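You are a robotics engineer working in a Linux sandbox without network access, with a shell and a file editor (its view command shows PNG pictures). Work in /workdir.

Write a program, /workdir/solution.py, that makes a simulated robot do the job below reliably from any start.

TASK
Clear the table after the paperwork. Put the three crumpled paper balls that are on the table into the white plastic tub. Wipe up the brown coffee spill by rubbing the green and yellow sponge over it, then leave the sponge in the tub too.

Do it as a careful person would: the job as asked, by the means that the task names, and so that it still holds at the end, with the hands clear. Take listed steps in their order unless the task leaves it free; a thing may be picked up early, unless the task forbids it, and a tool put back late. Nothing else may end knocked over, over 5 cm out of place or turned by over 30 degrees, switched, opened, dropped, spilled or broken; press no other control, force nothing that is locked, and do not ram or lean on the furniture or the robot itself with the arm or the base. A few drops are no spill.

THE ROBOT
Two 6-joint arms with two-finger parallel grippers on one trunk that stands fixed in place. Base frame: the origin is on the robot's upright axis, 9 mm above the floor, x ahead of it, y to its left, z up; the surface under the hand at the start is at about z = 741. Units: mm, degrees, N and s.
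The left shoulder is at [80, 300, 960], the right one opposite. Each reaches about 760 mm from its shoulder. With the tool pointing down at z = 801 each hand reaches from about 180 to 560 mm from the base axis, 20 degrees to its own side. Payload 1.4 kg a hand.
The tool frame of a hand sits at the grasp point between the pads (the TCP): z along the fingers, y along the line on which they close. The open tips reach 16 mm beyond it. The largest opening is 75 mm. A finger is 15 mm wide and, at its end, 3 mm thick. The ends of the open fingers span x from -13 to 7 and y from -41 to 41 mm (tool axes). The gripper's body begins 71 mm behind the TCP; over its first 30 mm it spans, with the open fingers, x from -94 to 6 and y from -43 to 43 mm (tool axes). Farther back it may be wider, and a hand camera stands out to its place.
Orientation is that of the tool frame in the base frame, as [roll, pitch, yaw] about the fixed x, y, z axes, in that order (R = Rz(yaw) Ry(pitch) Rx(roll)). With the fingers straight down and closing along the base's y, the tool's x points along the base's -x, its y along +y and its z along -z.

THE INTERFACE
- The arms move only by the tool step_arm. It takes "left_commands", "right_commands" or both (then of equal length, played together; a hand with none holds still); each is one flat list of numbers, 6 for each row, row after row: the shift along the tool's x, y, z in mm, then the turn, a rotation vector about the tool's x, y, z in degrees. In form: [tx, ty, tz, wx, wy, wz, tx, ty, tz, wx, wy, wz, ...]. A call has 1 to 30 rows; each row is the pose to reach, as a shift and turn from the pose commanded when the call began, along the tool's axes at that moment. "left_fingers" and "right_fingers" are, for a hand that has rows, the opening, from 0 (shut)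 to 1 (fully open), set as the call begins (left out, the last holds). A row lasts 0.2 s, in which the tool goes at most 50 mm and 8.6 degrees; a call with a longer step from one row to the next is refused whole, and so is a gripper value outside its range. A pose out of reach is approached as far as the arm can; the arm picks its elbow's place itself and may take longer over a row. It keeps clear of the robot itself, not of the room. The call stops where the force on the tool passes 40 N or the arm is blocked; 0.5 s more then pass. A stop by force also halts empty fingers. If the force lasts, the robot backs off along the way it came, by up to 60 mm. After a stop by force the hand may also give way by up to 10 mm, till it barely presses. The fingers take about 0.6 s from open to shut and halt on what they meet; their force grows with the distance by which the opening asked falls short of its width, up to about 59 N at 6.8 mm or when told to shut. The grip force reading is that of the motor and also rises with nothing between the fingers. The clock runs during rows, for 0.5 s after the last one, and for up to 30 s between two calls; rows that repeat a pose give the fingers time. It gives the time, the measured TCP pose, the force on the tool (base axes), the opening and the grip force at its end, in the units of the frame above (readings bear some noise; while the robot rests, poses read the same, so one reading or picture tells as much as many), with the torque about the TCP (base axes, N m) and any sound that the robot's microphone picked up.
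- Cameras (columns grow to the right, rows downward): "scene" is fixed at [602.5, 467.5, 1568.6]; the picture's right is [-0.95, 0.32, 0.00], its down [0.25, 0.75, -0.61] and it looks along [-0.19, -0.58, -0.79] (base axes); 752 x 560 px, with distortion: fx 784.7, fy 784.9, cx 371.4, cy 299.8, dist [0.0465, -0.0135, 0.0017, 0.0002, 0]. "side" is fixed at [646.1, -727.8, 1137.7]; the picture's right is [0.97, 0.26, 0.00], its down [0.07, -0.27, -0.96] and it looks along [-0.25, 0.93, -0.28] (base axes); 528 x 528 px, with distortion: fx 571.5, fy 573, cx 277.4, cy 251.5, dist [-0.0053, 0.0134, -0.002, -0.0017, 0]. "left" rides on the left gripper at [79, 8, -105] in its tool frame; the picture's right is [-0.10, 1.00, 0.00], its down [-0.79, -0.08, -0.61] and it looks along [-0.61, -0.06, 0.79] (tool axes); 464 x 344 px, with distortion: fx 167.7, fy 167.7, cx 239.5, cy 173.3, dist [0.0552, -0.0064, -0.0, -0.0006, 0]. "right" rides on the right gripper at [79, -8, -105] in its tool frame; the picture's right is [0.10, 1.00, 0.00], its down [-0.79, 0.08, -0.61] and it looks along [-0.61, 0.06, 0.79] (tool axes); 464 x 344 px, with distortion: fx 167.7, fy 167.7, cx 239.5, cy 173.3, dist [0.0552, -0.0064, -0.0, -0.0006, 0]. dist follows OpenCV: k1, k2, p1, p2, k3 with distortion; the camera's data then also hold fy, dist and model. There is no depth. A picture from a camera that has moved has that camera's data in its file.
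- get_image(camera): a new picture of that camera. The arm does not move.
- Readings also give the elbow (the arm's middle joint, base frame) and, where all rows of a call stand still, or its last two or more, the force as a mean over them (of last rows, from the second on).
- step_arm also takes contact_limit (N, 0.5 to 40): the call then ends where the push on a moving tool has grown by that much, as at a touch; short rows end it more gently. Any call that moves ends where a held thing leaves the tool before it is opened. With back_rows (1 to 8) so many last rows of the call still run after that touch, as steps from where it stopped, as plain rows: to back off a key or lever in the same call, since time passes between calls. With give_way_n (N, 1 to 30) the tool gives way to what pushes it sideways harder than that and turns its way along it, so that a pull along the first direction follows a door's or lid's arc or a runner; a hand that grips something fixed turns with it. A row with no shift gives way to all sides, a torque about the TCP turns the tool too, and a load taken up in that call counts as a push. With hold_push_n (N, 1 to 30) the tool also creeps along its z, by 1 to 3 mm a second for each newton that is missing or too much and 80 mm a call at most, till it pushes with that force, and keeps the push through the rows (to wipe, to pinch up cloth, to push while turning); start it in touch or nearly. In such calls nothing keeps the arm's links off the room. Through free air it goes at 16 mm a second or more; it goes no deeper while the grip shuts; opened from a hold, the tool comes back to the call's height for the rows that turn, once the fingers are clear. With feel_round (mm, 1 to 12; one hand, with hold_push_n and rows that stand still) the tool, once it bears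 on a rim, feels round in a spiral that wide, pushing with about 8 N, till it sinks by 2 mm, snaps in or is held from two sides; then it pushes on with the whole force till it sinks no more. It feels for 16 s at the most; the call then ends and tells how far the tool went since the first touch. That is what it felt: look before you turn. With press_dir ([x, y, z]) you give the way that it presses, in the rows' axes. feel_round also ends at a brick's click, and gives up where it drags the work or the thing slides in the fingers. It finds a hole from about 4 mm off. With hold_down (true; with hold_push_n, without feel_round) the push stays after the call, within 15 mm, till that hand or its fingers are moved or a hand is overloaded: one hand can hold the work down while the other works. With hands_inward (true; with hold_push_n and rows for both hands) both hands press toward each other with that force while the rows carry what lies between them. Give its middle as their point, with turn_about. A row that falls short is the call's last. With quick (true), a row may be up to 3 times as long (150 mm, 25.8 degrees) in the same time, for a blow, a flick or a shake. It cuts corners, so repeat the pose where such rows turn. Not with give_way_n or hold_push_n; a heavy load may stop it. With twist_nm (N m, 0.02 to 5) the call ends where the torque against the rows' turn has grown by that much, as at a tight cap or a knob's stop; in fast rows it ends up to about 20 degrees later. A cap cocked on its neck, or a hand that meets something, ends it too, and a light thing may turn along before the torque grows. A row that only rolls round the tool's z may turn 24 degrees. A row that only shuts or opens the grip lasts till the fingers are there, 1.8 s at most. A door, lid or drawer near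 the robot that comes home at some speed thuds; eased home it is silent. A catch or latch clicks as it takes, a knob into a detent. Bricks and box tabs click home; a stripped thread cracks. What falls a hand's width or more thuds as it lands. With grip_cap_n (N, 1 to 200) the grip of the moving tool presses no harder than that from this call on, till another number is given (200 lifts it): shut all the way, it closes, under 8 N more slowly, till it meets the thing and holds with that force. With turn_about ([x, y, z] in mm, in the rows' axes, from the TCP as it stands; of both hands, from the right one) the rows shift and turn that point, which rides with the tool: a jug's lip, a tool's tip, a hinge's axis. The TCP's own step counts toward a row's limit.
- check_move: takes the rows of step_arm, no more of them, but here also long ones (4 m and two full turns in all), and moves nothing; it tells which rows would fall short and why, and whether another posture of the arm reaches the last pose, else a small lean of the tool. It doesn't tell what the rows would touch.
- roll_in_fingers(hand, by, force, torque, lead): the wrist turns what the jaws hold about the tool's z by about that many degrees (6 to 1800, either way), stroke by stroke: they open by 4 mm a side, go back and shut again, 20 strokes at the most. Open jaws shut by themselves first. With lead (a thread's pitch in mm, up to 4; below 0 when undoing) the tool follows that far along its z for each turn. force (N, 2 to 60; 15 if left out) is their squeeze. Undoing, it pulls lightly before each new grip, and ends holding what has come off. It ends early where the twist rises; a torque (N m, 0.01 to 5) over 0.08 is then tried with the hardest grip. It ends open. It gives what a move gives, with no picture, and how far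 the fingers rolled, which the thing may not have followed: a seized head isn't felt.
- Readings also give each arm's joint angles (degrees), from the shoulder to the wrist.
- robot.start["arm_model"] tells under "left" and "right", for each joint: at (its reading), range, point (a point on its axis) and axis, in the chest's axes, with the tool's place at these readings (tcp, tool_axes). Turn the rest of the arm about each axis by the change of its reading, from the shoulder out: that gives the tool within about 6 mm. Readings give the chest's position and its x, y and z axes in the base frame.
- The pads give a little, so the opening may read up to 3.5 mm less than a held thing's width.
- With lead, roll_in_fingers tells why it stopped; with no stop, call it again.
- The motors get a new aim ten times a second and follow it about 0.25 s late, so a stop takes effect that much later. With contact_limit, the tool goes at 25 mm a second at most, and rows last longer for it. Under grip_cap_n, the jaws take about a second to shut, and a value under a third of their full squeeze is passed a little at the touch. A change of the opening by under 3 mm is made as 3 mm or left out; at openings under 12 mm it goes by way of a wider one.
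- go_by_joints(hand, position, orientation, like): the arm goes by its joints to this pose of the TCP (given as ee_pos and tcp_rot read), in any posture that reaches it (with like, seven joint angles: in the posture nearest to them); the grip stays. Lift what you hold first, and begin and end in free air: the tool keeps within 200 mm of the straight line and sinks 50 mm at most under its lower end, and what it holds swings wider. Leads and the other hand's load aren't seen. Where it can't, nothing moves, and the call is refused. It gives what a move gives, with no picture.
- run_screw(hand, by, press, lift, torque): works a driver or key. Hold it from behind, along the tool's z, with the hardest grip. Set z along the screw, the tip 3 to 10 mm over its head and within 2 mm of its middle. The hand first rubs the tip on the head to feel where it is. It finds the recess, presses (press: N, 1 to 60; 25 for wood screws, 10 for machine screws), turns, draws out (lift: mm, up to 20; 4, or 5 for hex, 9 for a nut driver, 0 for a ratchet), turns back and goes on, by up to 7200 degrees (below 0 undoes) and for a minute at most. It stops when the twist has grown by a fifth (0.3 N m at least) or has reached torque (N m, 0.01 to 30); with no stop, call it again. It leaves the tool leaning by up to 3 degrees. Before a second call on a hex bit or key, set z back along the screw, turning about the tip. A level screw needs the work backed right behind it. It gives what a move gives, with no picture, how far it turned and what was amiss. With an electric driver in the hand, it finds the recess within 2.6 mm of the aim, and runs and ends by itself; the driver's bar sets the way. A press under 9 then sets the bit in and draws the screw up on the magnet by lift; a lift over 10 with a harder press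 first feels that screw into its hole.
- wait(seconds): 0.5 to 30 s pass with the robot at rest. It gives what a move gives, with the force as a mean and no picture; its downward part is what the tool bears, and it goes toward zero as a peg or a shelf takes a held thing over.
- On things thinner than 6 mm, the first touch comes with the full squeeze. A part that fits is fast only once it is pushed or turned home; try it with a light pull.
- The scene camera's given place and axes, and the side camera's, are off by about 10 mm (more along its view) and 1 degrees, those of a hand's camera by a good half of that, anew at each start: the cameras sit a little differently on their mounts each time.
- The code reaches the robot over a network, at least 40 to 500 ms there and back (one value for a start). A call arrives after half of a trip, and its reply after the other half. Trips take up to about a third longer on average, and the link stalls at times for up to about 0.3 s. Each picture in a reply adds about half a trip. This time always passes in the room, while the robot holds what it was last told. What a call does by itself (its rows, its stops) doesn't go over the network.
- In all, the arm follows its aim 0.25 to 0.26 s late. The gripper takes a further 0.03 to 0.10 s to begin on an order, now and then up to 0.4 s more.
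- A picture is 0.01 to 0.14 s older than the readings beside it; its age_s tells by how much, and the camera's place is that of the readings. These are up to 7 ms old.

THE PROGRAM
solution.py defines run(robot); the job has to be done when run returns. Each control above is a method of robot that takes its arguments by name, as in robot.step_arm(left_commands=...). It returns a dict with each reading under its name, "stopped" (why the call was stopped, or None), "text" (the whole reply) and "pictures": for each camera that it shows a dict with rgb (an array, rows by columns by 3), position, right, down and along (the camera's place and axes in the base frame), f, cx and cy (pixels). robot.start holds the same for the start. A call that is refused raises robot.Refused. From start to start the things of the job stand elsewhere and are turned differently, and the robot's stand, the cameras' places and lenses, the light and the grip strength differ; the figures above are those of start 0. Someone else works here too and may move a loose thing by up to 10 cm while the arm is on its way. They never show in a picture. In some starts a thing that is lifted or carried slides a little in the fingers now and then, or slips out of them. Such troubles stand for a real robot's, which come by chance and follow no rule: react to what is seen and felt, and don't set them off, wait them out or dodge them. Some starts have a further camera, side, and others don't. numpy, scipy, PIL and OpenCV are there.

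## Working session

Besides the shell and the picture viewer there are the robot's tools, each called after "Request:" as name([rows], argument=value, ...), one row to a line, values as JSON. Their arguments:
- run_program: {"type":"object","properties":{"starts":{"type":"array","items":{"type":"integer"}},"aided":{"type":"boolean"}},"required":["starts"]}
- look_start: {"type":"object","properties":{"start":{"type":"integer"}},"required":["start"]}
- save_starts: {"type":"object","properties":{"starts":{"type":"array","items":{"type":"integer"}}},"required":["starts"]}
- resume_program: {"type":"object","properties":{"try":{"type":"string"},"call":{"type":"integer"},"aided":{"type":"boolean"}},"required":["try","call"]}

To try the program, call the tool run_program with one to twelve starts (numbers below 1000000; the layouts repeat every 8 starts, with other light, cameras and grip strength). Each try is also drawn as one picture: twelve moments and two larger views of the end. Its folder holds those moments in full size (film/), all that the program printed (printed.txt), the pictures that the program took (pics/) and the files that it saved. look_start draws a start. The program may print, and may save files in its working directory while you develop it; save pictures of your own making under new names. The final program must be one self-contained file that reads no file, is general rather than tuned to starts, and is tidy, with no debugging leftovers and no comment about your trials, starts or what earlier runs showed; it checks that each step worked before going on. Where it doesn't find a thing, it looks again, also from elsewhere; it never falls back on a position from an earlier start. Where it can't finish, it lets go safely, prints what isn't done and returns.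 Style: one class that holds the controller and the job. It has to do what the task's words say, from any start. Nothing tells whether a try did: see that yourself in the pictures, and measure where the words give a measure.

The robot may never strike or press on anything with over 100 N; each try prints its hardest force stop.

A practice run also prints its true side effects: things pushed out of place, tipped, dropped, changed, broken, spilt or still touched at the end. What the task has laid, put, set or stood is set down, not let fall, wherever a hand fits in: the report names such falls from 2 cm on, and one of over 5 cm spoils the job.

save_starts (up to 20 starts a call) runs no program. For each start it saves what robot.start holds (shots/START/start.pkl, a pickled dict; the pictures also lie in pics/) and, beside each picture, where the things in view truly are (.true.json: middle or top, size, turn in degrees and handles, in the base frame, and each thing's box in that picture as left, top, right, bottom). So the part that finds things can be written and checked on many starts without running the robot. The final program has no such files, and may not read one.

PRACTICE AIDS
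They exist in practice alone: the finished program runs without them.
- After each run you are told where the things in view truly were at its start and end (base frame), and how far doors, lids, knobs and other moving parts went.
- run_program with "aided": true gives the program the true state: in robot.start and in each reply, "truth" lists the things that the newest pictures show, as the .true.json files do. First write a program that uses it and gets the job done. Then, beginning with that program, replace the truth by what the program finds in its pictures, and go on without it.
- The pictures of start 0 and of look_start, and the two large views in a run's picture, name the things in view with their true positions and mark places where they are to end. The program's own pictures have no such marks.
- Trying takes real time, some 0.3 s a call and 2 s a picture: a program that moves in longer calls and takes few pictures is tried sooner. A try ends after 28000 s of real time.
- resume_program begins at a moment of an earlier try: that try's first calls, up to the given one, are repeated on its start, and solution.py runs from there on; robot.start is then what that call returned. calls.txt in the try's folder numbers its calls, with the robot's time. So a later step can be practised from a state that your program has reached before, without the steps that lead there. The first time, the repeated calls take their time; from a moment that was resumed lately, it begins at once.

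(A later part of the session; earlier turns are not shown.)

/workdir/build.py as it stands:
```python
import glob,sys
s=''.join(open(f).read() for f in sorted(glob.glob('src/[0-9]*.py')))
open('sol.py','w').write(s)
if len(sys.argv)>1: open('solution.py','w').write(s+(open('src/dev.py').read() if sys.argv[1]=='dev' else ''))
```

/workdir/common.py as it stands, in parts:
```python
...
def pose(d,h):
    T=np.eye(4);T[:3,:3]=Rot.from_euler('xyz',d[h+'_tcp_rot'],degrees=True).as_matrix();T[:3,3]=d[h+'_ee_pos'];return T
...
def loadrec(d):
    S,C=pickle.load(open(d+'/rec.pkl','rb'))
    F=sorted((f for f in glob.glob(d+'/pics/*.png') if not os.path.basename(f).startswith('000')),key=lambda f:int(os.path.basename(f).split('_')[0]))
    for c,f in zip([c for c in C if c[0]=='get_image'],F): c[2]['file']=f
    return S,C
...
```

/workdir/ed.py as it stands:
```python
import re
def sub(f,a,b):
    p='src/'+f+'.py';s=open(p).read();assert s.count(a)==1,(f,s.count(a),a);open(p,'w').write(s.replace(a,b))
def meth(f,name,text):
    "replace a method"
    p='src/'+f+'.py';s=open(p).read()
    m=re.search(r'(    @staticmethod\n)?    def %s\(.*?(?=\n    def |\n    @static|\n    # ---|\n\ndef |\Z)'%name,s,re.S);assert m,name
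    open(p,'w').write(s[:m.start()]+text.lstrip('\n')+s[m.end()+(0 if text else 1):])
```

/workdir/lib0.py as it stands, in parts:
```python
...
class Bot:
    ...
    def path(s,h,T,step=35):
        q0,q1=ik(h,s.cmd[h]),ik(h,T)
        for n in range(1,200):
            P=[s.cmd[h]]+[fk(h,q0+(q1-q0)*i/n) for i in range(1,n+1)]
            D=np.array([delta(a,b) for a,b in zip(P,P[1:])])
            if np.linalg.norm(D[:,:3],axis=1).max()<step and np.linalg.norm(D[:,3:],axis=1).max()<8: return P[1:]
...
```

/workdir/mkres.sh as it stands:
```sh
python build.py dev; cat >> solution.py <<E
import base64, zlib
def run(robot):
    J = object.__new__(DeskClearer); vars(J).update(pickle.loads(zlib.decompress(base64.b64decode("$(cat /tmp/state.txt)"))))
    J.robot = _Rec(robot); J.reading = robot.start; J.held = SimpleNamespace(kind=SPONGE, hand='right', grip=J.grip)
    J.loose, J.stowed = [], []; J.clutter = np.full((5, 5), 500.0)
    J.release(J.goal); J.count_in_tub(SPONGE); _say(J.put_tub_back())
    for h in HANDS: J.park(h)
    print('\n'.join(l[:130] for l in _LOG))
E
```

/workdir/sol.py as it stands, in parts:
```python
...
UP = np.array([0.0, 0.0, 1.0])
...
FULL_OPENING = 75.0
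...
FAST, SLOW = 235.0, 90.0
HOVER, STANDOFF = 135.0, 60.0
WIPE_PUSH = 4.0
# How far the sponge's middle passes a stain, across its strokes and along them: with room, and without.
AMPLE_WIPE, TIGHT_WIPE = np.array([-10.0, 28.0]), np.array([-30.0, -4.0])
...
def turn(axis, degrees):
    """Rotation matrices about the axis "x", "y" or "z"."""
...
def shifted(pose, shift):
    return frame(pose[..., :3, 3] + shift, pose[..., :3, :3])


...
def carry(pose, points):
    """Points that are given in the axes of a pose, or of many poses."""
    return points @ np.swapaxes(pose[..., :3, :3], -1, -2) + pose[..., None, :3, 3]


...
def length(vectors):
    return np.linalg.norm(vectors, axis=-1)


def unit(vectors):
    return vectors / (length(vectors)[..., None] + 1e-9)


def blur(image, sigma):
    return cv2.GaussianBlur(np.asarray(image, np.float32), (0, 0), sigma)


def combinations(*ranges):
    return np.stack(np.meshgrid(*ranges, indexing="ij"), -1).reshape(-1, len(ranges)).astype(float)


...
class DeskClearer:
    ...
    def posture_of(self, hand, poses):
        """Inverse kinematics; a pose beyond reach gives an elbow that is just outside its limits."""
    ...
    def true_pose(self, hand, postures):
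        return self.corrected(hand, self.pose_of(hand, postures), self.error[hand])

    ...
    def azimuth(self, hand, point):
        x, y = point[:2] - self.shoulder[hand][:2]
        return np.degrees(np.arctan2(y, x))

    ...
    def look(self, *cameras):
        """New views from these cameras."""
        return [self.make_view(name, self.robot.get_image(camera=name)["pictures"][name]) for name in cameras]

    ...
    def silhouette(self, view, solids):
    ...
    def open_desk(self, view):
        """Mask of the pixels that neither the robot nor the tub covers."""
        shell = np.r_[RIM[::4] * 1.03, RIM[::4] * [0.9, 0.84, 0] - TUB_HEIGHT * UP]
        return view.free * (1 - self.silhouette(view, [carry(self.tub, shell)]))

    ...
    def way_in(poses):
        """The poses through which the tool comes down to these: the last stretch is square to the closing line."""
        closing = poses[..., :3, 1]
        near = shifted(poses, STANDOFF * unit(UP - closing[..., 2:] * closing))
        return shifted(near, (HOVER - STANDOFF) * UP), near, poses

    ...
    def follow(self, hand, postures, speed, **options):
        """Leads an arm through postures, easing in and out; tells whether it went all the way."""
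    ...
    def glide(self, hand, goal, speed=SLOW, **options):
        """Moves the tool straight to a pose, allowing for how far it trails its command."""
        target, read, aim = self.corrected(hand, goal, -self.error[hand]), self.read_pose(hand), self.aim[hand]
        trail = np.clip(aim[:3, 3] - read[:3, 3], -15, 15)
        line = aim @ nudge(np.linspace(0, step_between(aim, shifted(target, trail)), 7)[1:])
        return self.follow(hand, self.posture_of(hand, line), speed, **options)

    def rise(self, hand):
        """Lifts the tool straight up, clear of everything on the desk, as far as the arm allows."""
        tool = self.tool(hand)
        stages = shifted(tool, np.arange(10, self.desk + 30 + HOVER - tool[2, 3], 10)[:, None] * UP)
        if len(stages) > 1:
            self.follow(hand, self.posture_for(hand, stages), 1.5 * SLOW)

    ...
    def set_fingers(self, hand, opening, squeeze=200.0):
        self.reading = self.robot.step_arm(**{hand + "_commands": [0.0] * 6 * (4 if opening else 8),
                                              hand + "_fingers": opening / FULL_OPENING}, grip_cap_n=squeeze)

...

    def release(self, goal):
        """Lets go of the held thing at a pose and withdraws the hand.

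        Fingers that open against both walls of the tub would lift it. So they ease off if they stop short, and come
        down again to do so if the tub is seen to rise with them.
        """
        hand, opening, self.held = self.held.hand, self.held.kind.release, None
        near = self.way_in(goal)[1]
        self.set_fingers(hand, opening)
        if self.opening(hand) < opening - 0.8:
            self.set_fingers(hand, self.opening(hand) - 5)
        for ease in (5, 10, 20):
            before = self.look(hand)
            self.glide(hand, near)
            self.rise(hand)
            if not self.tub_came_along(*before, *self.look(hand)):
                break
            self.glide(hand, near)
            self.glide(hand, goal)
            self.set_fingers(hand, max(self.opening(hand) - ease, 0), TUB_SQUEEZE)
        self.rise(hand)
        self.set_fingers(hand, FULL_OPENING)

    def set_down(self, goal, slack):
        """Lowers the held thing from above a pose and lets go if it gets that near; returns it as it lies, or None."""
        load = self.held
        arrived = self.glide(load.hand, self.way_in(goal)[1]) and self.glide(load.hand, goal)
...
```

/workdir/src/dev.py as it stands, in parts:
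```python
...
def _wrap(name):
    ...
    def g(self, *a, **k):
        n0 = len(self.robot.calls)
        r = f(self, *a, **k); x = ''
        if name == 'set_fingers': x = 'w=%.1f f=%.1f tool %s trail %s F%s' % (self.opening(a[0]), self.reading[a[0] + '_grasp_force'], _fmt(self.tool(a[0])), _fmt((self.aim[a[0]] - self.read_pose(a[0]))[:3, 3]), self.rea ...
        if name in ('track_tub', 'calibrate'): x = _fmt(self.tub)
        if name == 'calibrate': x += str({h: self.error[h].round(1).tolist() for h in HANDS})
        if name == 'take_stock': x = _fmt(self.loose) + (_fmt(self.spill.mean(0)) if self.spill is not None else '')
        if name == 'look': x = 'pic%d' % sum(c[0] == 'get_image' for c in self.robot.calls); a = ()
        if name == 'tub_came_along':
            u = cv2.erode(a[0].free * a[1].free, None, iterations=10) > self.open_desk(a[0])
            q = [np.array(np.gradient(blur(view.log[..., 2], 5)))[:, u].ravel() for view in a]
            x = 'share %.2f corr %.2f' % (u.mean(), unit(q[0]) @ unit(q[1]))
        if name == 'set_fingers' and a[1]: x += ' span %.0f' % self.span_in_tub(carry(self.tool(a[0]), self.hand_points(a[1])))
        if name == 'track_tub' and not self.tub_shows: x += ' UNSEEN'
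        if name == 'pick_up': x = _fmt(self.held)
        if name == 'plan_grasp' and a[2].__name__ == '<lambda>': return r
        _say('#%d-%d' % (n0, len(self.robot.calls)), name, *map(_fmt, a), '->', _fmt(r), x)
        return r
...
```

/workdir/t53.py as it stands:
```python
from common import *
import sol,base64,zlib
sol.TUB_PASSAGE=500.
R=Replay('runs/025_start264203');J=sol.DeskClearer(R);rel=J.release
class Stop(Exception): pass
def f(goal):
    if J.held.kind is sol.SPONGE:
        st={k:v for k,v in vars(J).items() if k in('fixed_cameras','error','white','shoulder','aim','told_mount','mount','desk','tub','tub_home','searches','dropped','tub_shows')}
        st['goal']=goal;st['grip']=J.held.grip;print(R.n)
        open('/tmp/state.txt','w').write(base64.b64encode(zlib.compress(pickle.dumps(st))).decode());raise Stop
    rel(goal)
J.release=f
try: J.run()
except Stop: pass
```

View /workdir/v/a.png

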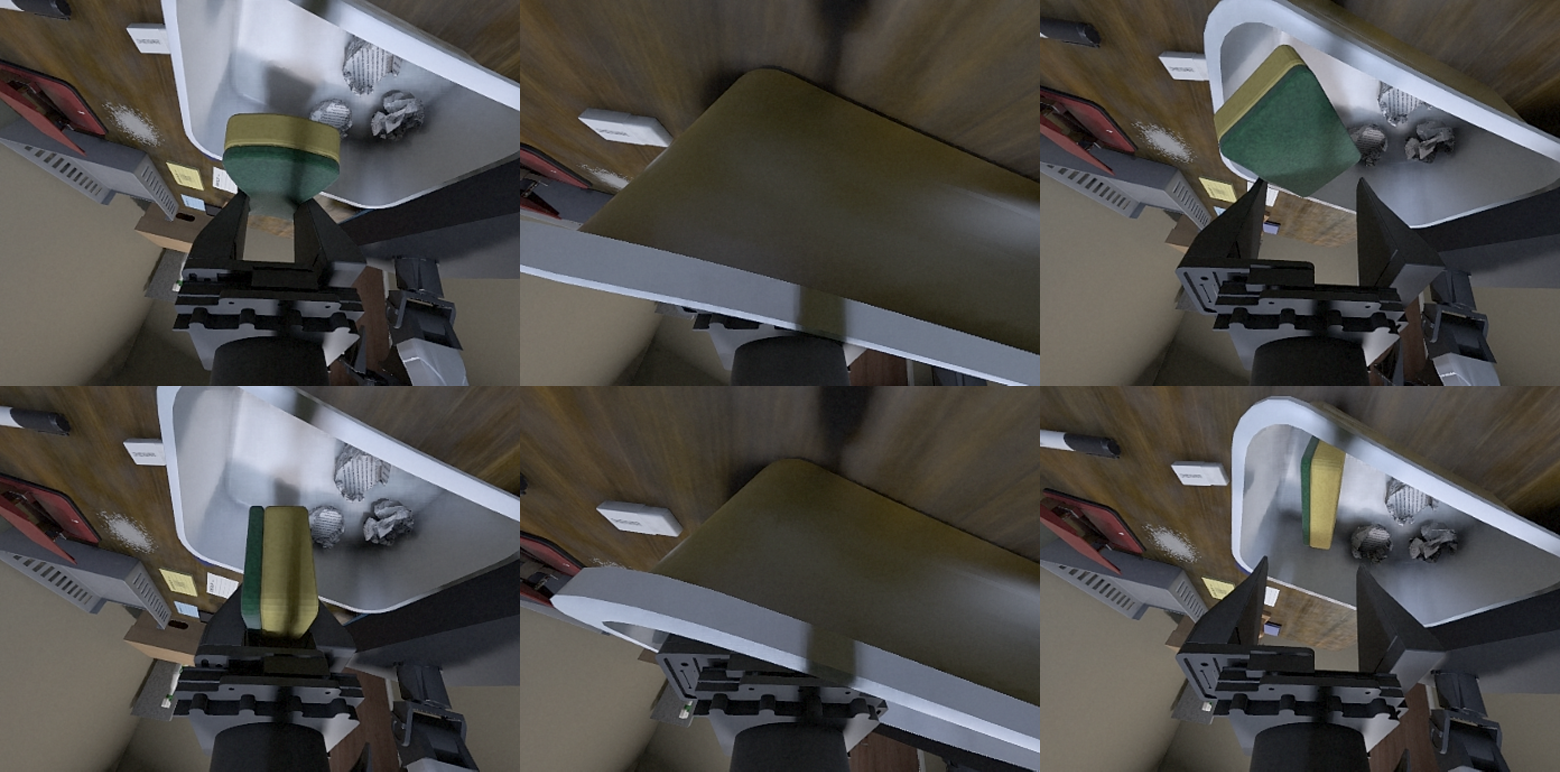

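```bash
cd /workdir && cat > t54.py <<'E'
# sideways drift of the tool as it withdraws from a release
from common import *
from sol import *
import re
rows=[]
for d in sorted(glob.glob('runs/01[1-7]*')+glob.glob('runs/02[0-68]*')+glob.glob('runs/0[3-9]*')):
    if not os.path.exists(d+'/rec.pkl'): continue
    S,C=loadrec(d)
    for l in open(d+'/log.txt'):
        m=re.match(r'#\d+-(\d+) set_fingers (\w+) (60|68|75).0 .*trail \[(.*?)\]',l)
        if not m: continue
        n,h=int(m[1]),m[2]
        if not 16<C[n-2][2].get(h+'_grip_width',0)<56: continue
        nx=[c for c in C[n:] if c[0]=='step_arm'][0]
        a,b=pose(C[n-1][2],h),pose(nx[2],h); cmd=a[:3,:3]@np.array(nx[1][h+'_commands'][-6:-3])
        dv=(b-a)[:3,3]; y=a[:3,1]; tr=np.array(m[4].split(),float); r=unit((a[:3,3]-[60,300 if h=='left' else -300,0])*[1,1,0]); t=np.cross(UP,r)
        dev=dv-cmd*dv[2]/cmd[2]
        rows.append([m[3]!='60',length((a[:3,3]-[60,300 if h=='left' else -300,0])[:2]),dv@y,cmd@y,dv[2],dev@r,dev@t,tr@r,tr@t,tr[2],(dv-cmd)@r,(dv-cmd)@t,(dv-cmd)[2],int(d[5:8])])
R=np.array(rows);np.set_printoptions(precision=1,suppress=True,linewidth=150)
print(len(R),'along closing line: |moved| pct',np.percentile(abs(R[:,2]),[50,75,90,98]),'|commanded|',np.percentile(abs(R[:,3]),[50,75,90,98]))
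X=np.c_[R[:,7:10],np.ones(len(R))]
for k,nm in((10,'radial'),(11,'tangential'),(12,'z')):
    c=np.linalg.lstsq(X,R[:,k],rcond=None)[0];print(nm,'mean/sd',R[:,k].mean().round(1),R[:,k].std().round(1),'coef',c.round(2).tolist(),'resid',(R[:,k]-X@c).std().round(1))
s=R[R[:,0]>0];print(s[np.argsort(-abs(s[:,2]))][:10,1:])
E
python t54.py
```

```text
257 along closing line: |moved| pct [ 4.4  7.5  9.8 13. ] |commanded| [1.9 3.2 4.5 7. ]
radial mean/sd -5.5 1.9 coef [0.58, -0.04, 0.02, -3.72] resid 1.2
tangential mean/sd -0.3 1.2 coef [0.1, 0.25, 0.02, 0.09] resid 1.1
z mean/sd -14.6 5.6 coef [0.11, 0.22, 0.92, -7.19] resid 2.6
[[492.4  32.2  16.1  14.8 -27.5  -5.  -18.7  -2.  -34.  -13.2  -3.4 -35.3  17. ]
 [435.1 -22.3  -8.3  33.4 -17.7   0.1 -11.7   2.9 -12.  -13.   -0.9 -19.5  28. ]
 [634.5  15.3   2.8  25.1 -20.1   3.4 -12.7   0.3 -32.   -8.3  -2.  -32.   13. ]
 [443.5  15.    8.3  35.2 -10.1  -0.5  -6.9   0.9 -14.   -5.   -0.5 -16.7  12. ]
 [470.9  13.9   5.   33.7 -10.7  -2.3  -5.7  -1.1 -13.   -8.5  -1.9 -21.2  11. ]
 [561.5  13.    5.5  31.3 -15.   -0.8 -10.   -0.2 -17.   -7.2  -3.9 -22.3  28. ]
 [559.1  11.2  -2.7  23.9 -13.1  -1.6  -3.7  -1.7 -17.   -6.5   0.1 -29.4  24. ]
 [643.2 -10.4  -8.   30.2 -11.6  -1.5  -8.6  -2.5 -28.   -6.   -1.3 -29.3  14. ]
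 [555.   10.4  -4.1  27.3 -12.8  -2.3  -3.1  -2.6 -14.   -7.4  -1.6 -27.4  25. ]
 [481.6 -10.3  -2.2  42.2 -12.1  -0.5  -9.1   1.5  -8.   -8.5   0.2 -15.3  21. ]]/workdir/t54.py:17: RuntimeWarning: invalid value encountered in divide
  dev=dv-cmd*dv[2]/cmd[2]
```

```bash
cd /workdir && sed -i "s#runs/025_start264203#runs/028_start264203#; /TUB_PASSAGE/d; s/if J.held.kind is sol.SPONGE:/if R.n>190:/" t53.py && python build.py && python t53.py && cat > e4.py <<'E'
from ed import *
sub('1head','WIPE_PUSH = 4.0\n','''# How far friction in the joints shifts the tool toward the shoulder as it turns from sinking to rising.
REVERSAL_DRIFT = 5.0
WIPE_PUSH = 4.0
''')
meth('4find','tub_came_along','''
    def came_along(self, before, after):
        """Whether the tub, and whether something at the fingertips, keeps its place in the view of a rising hand."""
        def unmoved(region, least_share):
            slopes = [np.array(np.gradient(blur(view.log[..., 2], 4)))[:, region].ravel() for view in (before, after)]
            return region.mean() > least_share and unit(slopes[0]) @ unit(slopes[1]) > 0.65

        free = cv2.erode(before.free * after.free, None, iterations=10)
        tool = self.true_pose(after.name, after.postures[after.name])
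        tips = self.silhouette(after, [carry(tool, combinations([-20, 40], [-45, 45], [0, 45]))])
        return unmoved(free > self.open_desk(before), 0.12), unmoved(free * tips > 0, 0)
''')
meth('7job','release','''
    def release(self, goal):
        """Lets go of the held thing at a pose and withdraws the hand, making sure that nothing comes along.

        Fingers that open against both walls of the tub would lift it, and have to ease off. A thing that has
        twisted and jammed between them is squared by a new grip.
        """
        hand, kind, self.held = self.held.hand, self.held.kind, None
        self.set_fingers(hand, kind.release)
        if self.opening(hand) < kind.release - 0.8:
            self.set_fingers(hand, self.opening(hand) - 5)
        for _ in range(3):
            self.withdraw(hand)
            before = self.look(hand)
            self.rise(hand)
            wedged, jammed = self.came_along(*before, *self.look(hand))
            if not (wedged or jammed):
                break
            opening = min(self.opening(hand), kind.release) * (0.9 if wedged else 1)
            for stage in self.way_in(goal)[1:]:
                self.glide(hand, stage)
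            self.set_fingers(hand, 0, kind.squeeze)
            self.set_fingers(hand, opening)
        self.rise(hand)
        self.set_fingers(hand, FULL_OPENING)
''')
sub('6move','''    def rise(self, hand):''','''    def withdraw(self, hand):
        """Draws the open fingers up from what they have set down, square to their closing line."""
        near = self.way_in(self.aim[hand])[1]
        outward = turn("z", self.azimuth(hand, near[:3, 3]))[:, 0]
        stages = shifted(np.linspace(self.aim[hand], near, 5)[1:], REVERSAL_DRIFT * outward)
        self.follow(hand, self.posture_of(hand, stages), SLOW)

    def rise(self, hand):''')
s=open('src/dev.py').read();i=s.index("        if name == 'tub_came_along'");j=s.index("        if name == 'set_fingers' and a[1]")
open('src/dev.py','w').write((s[:i]+"""        if name == 'came_along':
            fr = cv2.erode(a[0].free * a[1].free, None, iterations=10)
            tips = self.silhouette(a[1], [carry(self.tool(a[1].name), combinations([-20, 40], [-45, 45], [0, 45]))])
            x = 'dz %.0f' % (a[1].pose - a[0].pose)[2, 3]
            for u in (fr > self.open_desk(a[0]), fr * tips > 0):
                q = [np.array(np.gradient(blur(view.log[..., 2], 4)))[:, u].ravel() for view in a]
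                x += ' %.2f/%.2f' % (u.mean(), unit(q[0]) @ unit(q[1]))
"""+s[j:]).replace('tub_came_along','came_along'))
E
python e4.py && python build.py && sed -i 's/J.count_in_tub(SPONGE); _say(J.put_tub_back())/_say([(c[2].get("right_ee_pos") if c[0] == "step_arm" else [(t["centre"], t.get("yaw")) for t in c[2]["truth"] if t["name"] == "sponge"]) for c in J.robot.calls])/; s/l\[:130\]/l[:600]/' mkres.sh && bash mkres.sh
```

```text
195
```

Request:
resume_program(try="028_start264203", call=195, aided=true)

```text
start 264203: the program ran to its end; ended at 482 s after 8 calls; force stops 0; side effects: none; picture: runs/029_start264203/film.png
truly, at the start (base frame, mm): paper ball middle [674.0, -147.0, 765.0], turned -117.0 degrees; white tub middle [347.0, 87.0, 794.0], turned -178.0 degrees; paper ball middle [455.0, -85.0, 765.0], turned -16.0 degrees; paper ball middle [690.0, -24.0, 764.0], turned 67.0 degrees; sponge middle [264.0, -83.0, 761.0]; stapler arm middle [578.0, -328.0, 784.0], turned to -0.0 degrees (shut 0.0, open 5.0); loose job slip middle [452.0, 451.0, 745.0], its own corners [[415.0, 504.0, 745.0], [415.0, 399.0, 745.0], [489.0, 399.0, 745.0], [489.0, 504.0, 745.0]], 100% lying open; staple carrier middle [578.0, -328.0, 772.0], turned to -0.0 degrees (shut 0.0, open 10.0); staple magazine middle [578.0, -312.0, 768.0], slid to 0.0 (shut 0.0, open 60.0); stapler middle [578.0, -329.0, 752.0], turned -178.0 degrees; eraser middle [552.0, 160.0, 750.0], turned -158.0 degrees; slip pad middle [556.0, 485.0, 748.0], turned -83.0 degrees; rubber stamp middle [432.0, 581.0, 783.0], turned -98.0 degrees; marker pen middle [711.0, 190.0, 754.0], turned -163.0 degrees; cardboard tray middle [562.0, -604.0, 769.0], turned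 -178.0 degrees; punch lever middle [756.0, 351.0, 800.0], turned to -0.0 degrees (shut 0.0, open 17.0)
truly, at the end (base frame, mm): paper ball middle [335.0, 86.0, 768.0], turned -47.0 degrees; white tub middle [354.0, 125.0, 795.0], turned -180.0 degrees; paper ball middle [267.0, 124.0, 767.0], turned -43.0 degrees; paper ball middle [329.0, 161.0, 767.0], turned 10.0 degrees; sponge middle [429.0, 124.0, 764.0]; third printed page middle [278.0, -640.0, 745.0], its own corners [[381.0, -459.0, 745.0], [165.0, -465.0, 745.0], [175.0, -821.0, 748.0], [390.0, -815.0, 746.0]], 100% lying open; first printed page middle [279.0, -643.0, 745.0], its own corners [[383.0, -463.0, 745.0], [167.0, -467.0, 745.0], [175.0, -823.0, 749.0], [391.0, -818.0, 747.0]], 100% lying open; second printed page middle [280.0, -642.0, 745.0], its own corners [[385.0, -462.0, 745.0], [169.0, -466.0, 745.0], [175.0, -821.0, 748.0], [391.0, -818.0, 747.0]], 100% lying open
truly, parts that move: stapler arm turns from 0 (shut) to 5 (open) degrees: -0 at the start, -0 to -0 on the way, -0 at the end; staple carrier turns from 0 (shut) to 10 (open) degrees: -0 at the start, -0 to -0 on the way, -0 at the end; staple magazine slides from 0 (shut) to 60 (open) mm: 0 at the start, 0 to 0 on the way, 0 at the end; punch lever turns from 0 (shut) to 17 (open) degrees: -0 at the start, -0 to -0 on the way, -0 at the end; punch pins slides from 0 (shut) to 9 (open) mm: -0 at the start, -0 to -0 on the way, -0 at the end
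#0-1 set_fingers right 75.0 -> None w=74.8 f=0.1 tool (409 136 785|102 t27) trail [ -2  -4 -13] F[-2.1, -2.7, 1.9] span 80
#5-5 came_along v:right v:right -> [False, False] dz 82 0.32/0.09 0.04/0.19
#5-6 set_fingers right 75.0 -> None w=74.7 f=0.0 tool (397 126 901|103 t24) trail [1 3 9] F[-0.9, -1.2, -2.1] span 0
[[404.5, 140.6, 786.3], [393.0, 134.1, 821.0], [([416.0, 123.0, 773.0], None)], [392.0, 130.8, 901.7], [([429.0, 124.0, 764.0], None)], [391.9, 130.9, 901.6]]
```

```bash
cd /workdir && sed -i 's/^            self.withdraw(hand)/            self.glide(hand, self.way_in(goal)[1]) if _ == 0 else self.withdraw(hand)/' solution.py && grep -c '_ == 0' solution.py
```

```text
1
```

Request:
resume_program(try="028_start264203", call=195, aided=true)

```text
start 264203: the program ran to its end; ended at 482 s after 8 calls; force stops 0; side effects: none; picture: runs/030_start264203/film.png
truly, at the start (base frame, mm): paper ball middle [674.0, -147.0, 765.0], turned -117.0 degrees; white tub middle [347.0, 87.0, 794.0], turned -178.0 degrees; paper ball middle [455.0, -85.0, 765.0], turned -16.0 degrees; paper ball middle [690.0, -24.0, 764.0], turned 67.0 degrees; sponge middle [264.0, -83.0, 761.0]; stapler arm middle [578.0, -328.0, 784.0], turned to -0.0 degrees (shut 0.0, open 5.0); loose job slip middle [452.0, 451.0, 745.0], its own corners [[415.0, 504.0, 745.0], [415.0, 399.0, 745.0], [489.0, 399.0, 745.0], [489.0, 504.0, 745.0]], 100% lying open; staple carrier middle [578.0, -328.0, 772.0], turned to -0.0 degrees (shut 0.0, open 10.0); staple magazine middle [578.0, -312.0, 768.0], slid to 0.0 (shut 0.0, open 60.0); stapler middle [578.0, -329.0, 752.0], turned -178.0 degrees; eraser middle [552.0, 160.0, 750.0], turned -158.0 degrees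; slip pad middle [556.0, 485.0, 748.0], turned -83.0 degrees; rubber stamp middle [432.0, 581.0, 783.0], turned -98.0 degrees; marker pen middle [711.0, 190.0, 754.0], turned -163.0 degrees; cardboard tray middle [562.0, -604.0, 769.0], turned -178.0 degrees; punch lever middle [756.0, 351.0, 800.0], turned to -0.0 degrees (shut 0.0, open 17.0)
truly, at the end (base frame, mm): paper ball middle [334.0, 84.0, 768.0], turned -48.0 degrees; white tub middle [354.0, 123.0, 795.0], turned 179.0 degrees; paper ball middle [267.0, 123.0, 767.0], turned -44.0 degrees; paper ball middle [330.0, 159.0, 767.0], turned 9.0 degrees; sponge middle [390.0, 38.0, 860.0]; third printed page middle [278.0, -640.0, 745.0], its own corners [[381.0, -459.0, 745.0], [165.0, -465.0, 745.0], [175.0, -821.0, 748.0], [390.0, -815.0, 746.0]], 100% lying open; first printed page middle [279.0, -643.0, 745.0], its own corners [[383.0, -463.0, 745.0], [167.0, -467.0, 745.0], [175.0, -823.0, 749.0], [391.0, -818.0, 747.0]], 100% lying open; second printed page middle [280.0, -642.0, 745.0], its own corners [[385.0, -462.0, 745.0], [169.0, -466.0, 745.0], [175.0, -821.0, 748.0], [391.0, -818.0, 747.0]], 100% lying open
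truly, parts that move: stapler arm turns from 0 (shut) to 5 (open) degrees: -0 at the start, -0 to -0 on the way, -0 at the end; staple carrier turns from 0 (shut) to 10 (open) degrees: -0 at the start, -0 to -0 on the way, -0 at the end; staple magazine slides from 0 (shut) to 60 (open) mm: 0 at the start, 0 to 0 on the way, 0 at the end; punch lever turns from 0 (shut) to 17 (open) degrees: -0 at the start, -0 to -0 on the way, -0 at the end; punch pins slides from 0 (shut) to 9 (open) mm: -0 at the start, -0 to -0 on the way, -0 at the end
#0-1 set_fingers right 75.0 -> None w=74.8 f=0.1 tool (409 136 785|102 t27) trail [ -2  -4 -13] F[-2.1, -2.7, 1.9] span 80
#5-5 came_along v:right v:right -> [False, False] dz 81 0.29/-0.02 0.04/-0.20
#5-6 set_fingers right 75.0 -> None w=74.7 f=0.0 tool (396 121 900|103 t25) trail [ 1  4 11] F[-0.5, -0.9, -2.3] span 0
[[404.5, 140.6, 786.3], [392.6, 130.2, 821.6], [([415.0, 113.0, 782.0], None)], [391.6, 126.1, 900.8], [([423.0, 98.0, 858.0], None)], [391.6, 126.1, 900.7]]
```

```bash
cd /workdir && ls && wc -l src/*.py
```

```text
build.py
cal
calls.py
common.py
e1.py
e2.py
e3.py
e4.py
e5.py
e6.py
ed.py
ev
final_v1.py
final_v2.py
lg
lib0.py
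lst.py
lst2.py
mkres.sh
mont.py
pics
runs
seq
shots
show.py
sol.py
solution.py
src
src_v2
start0
t1.py
t10.py
t11.py
t12.py
t13.py
t14.py
t15.py
t16.py
t17.py
t18.py
t19.py
t2.py
t20.py
t21.py
t22.py
t23.py
t24.py
t25.py
t26.py
t27.py
t28.py
t29.py
t3.py
t30.py
t31.py
t32.py
t33.py
t34.py
t35.py
t36.py
t37.py
t38.py
t39.py
t4.py
t40.py
t41.py
t42.py
t43.py
t44.py
t45.py
t46.py
t47.py
t48.py
t5.py
t50.py
t51.py
t52.py
t53.py
t54.py
t6.py
t7.py
t8.py
t9.py
v
  182 src/1head.py
  106 src/2arm.py
  266 src/3see.py
  195 src/4find.py
  233 src/5plan.py
   85 src/6move.py
  363 src/7job.py
   69 src/dev.py
   33 src/inject.py
 1532 total
```

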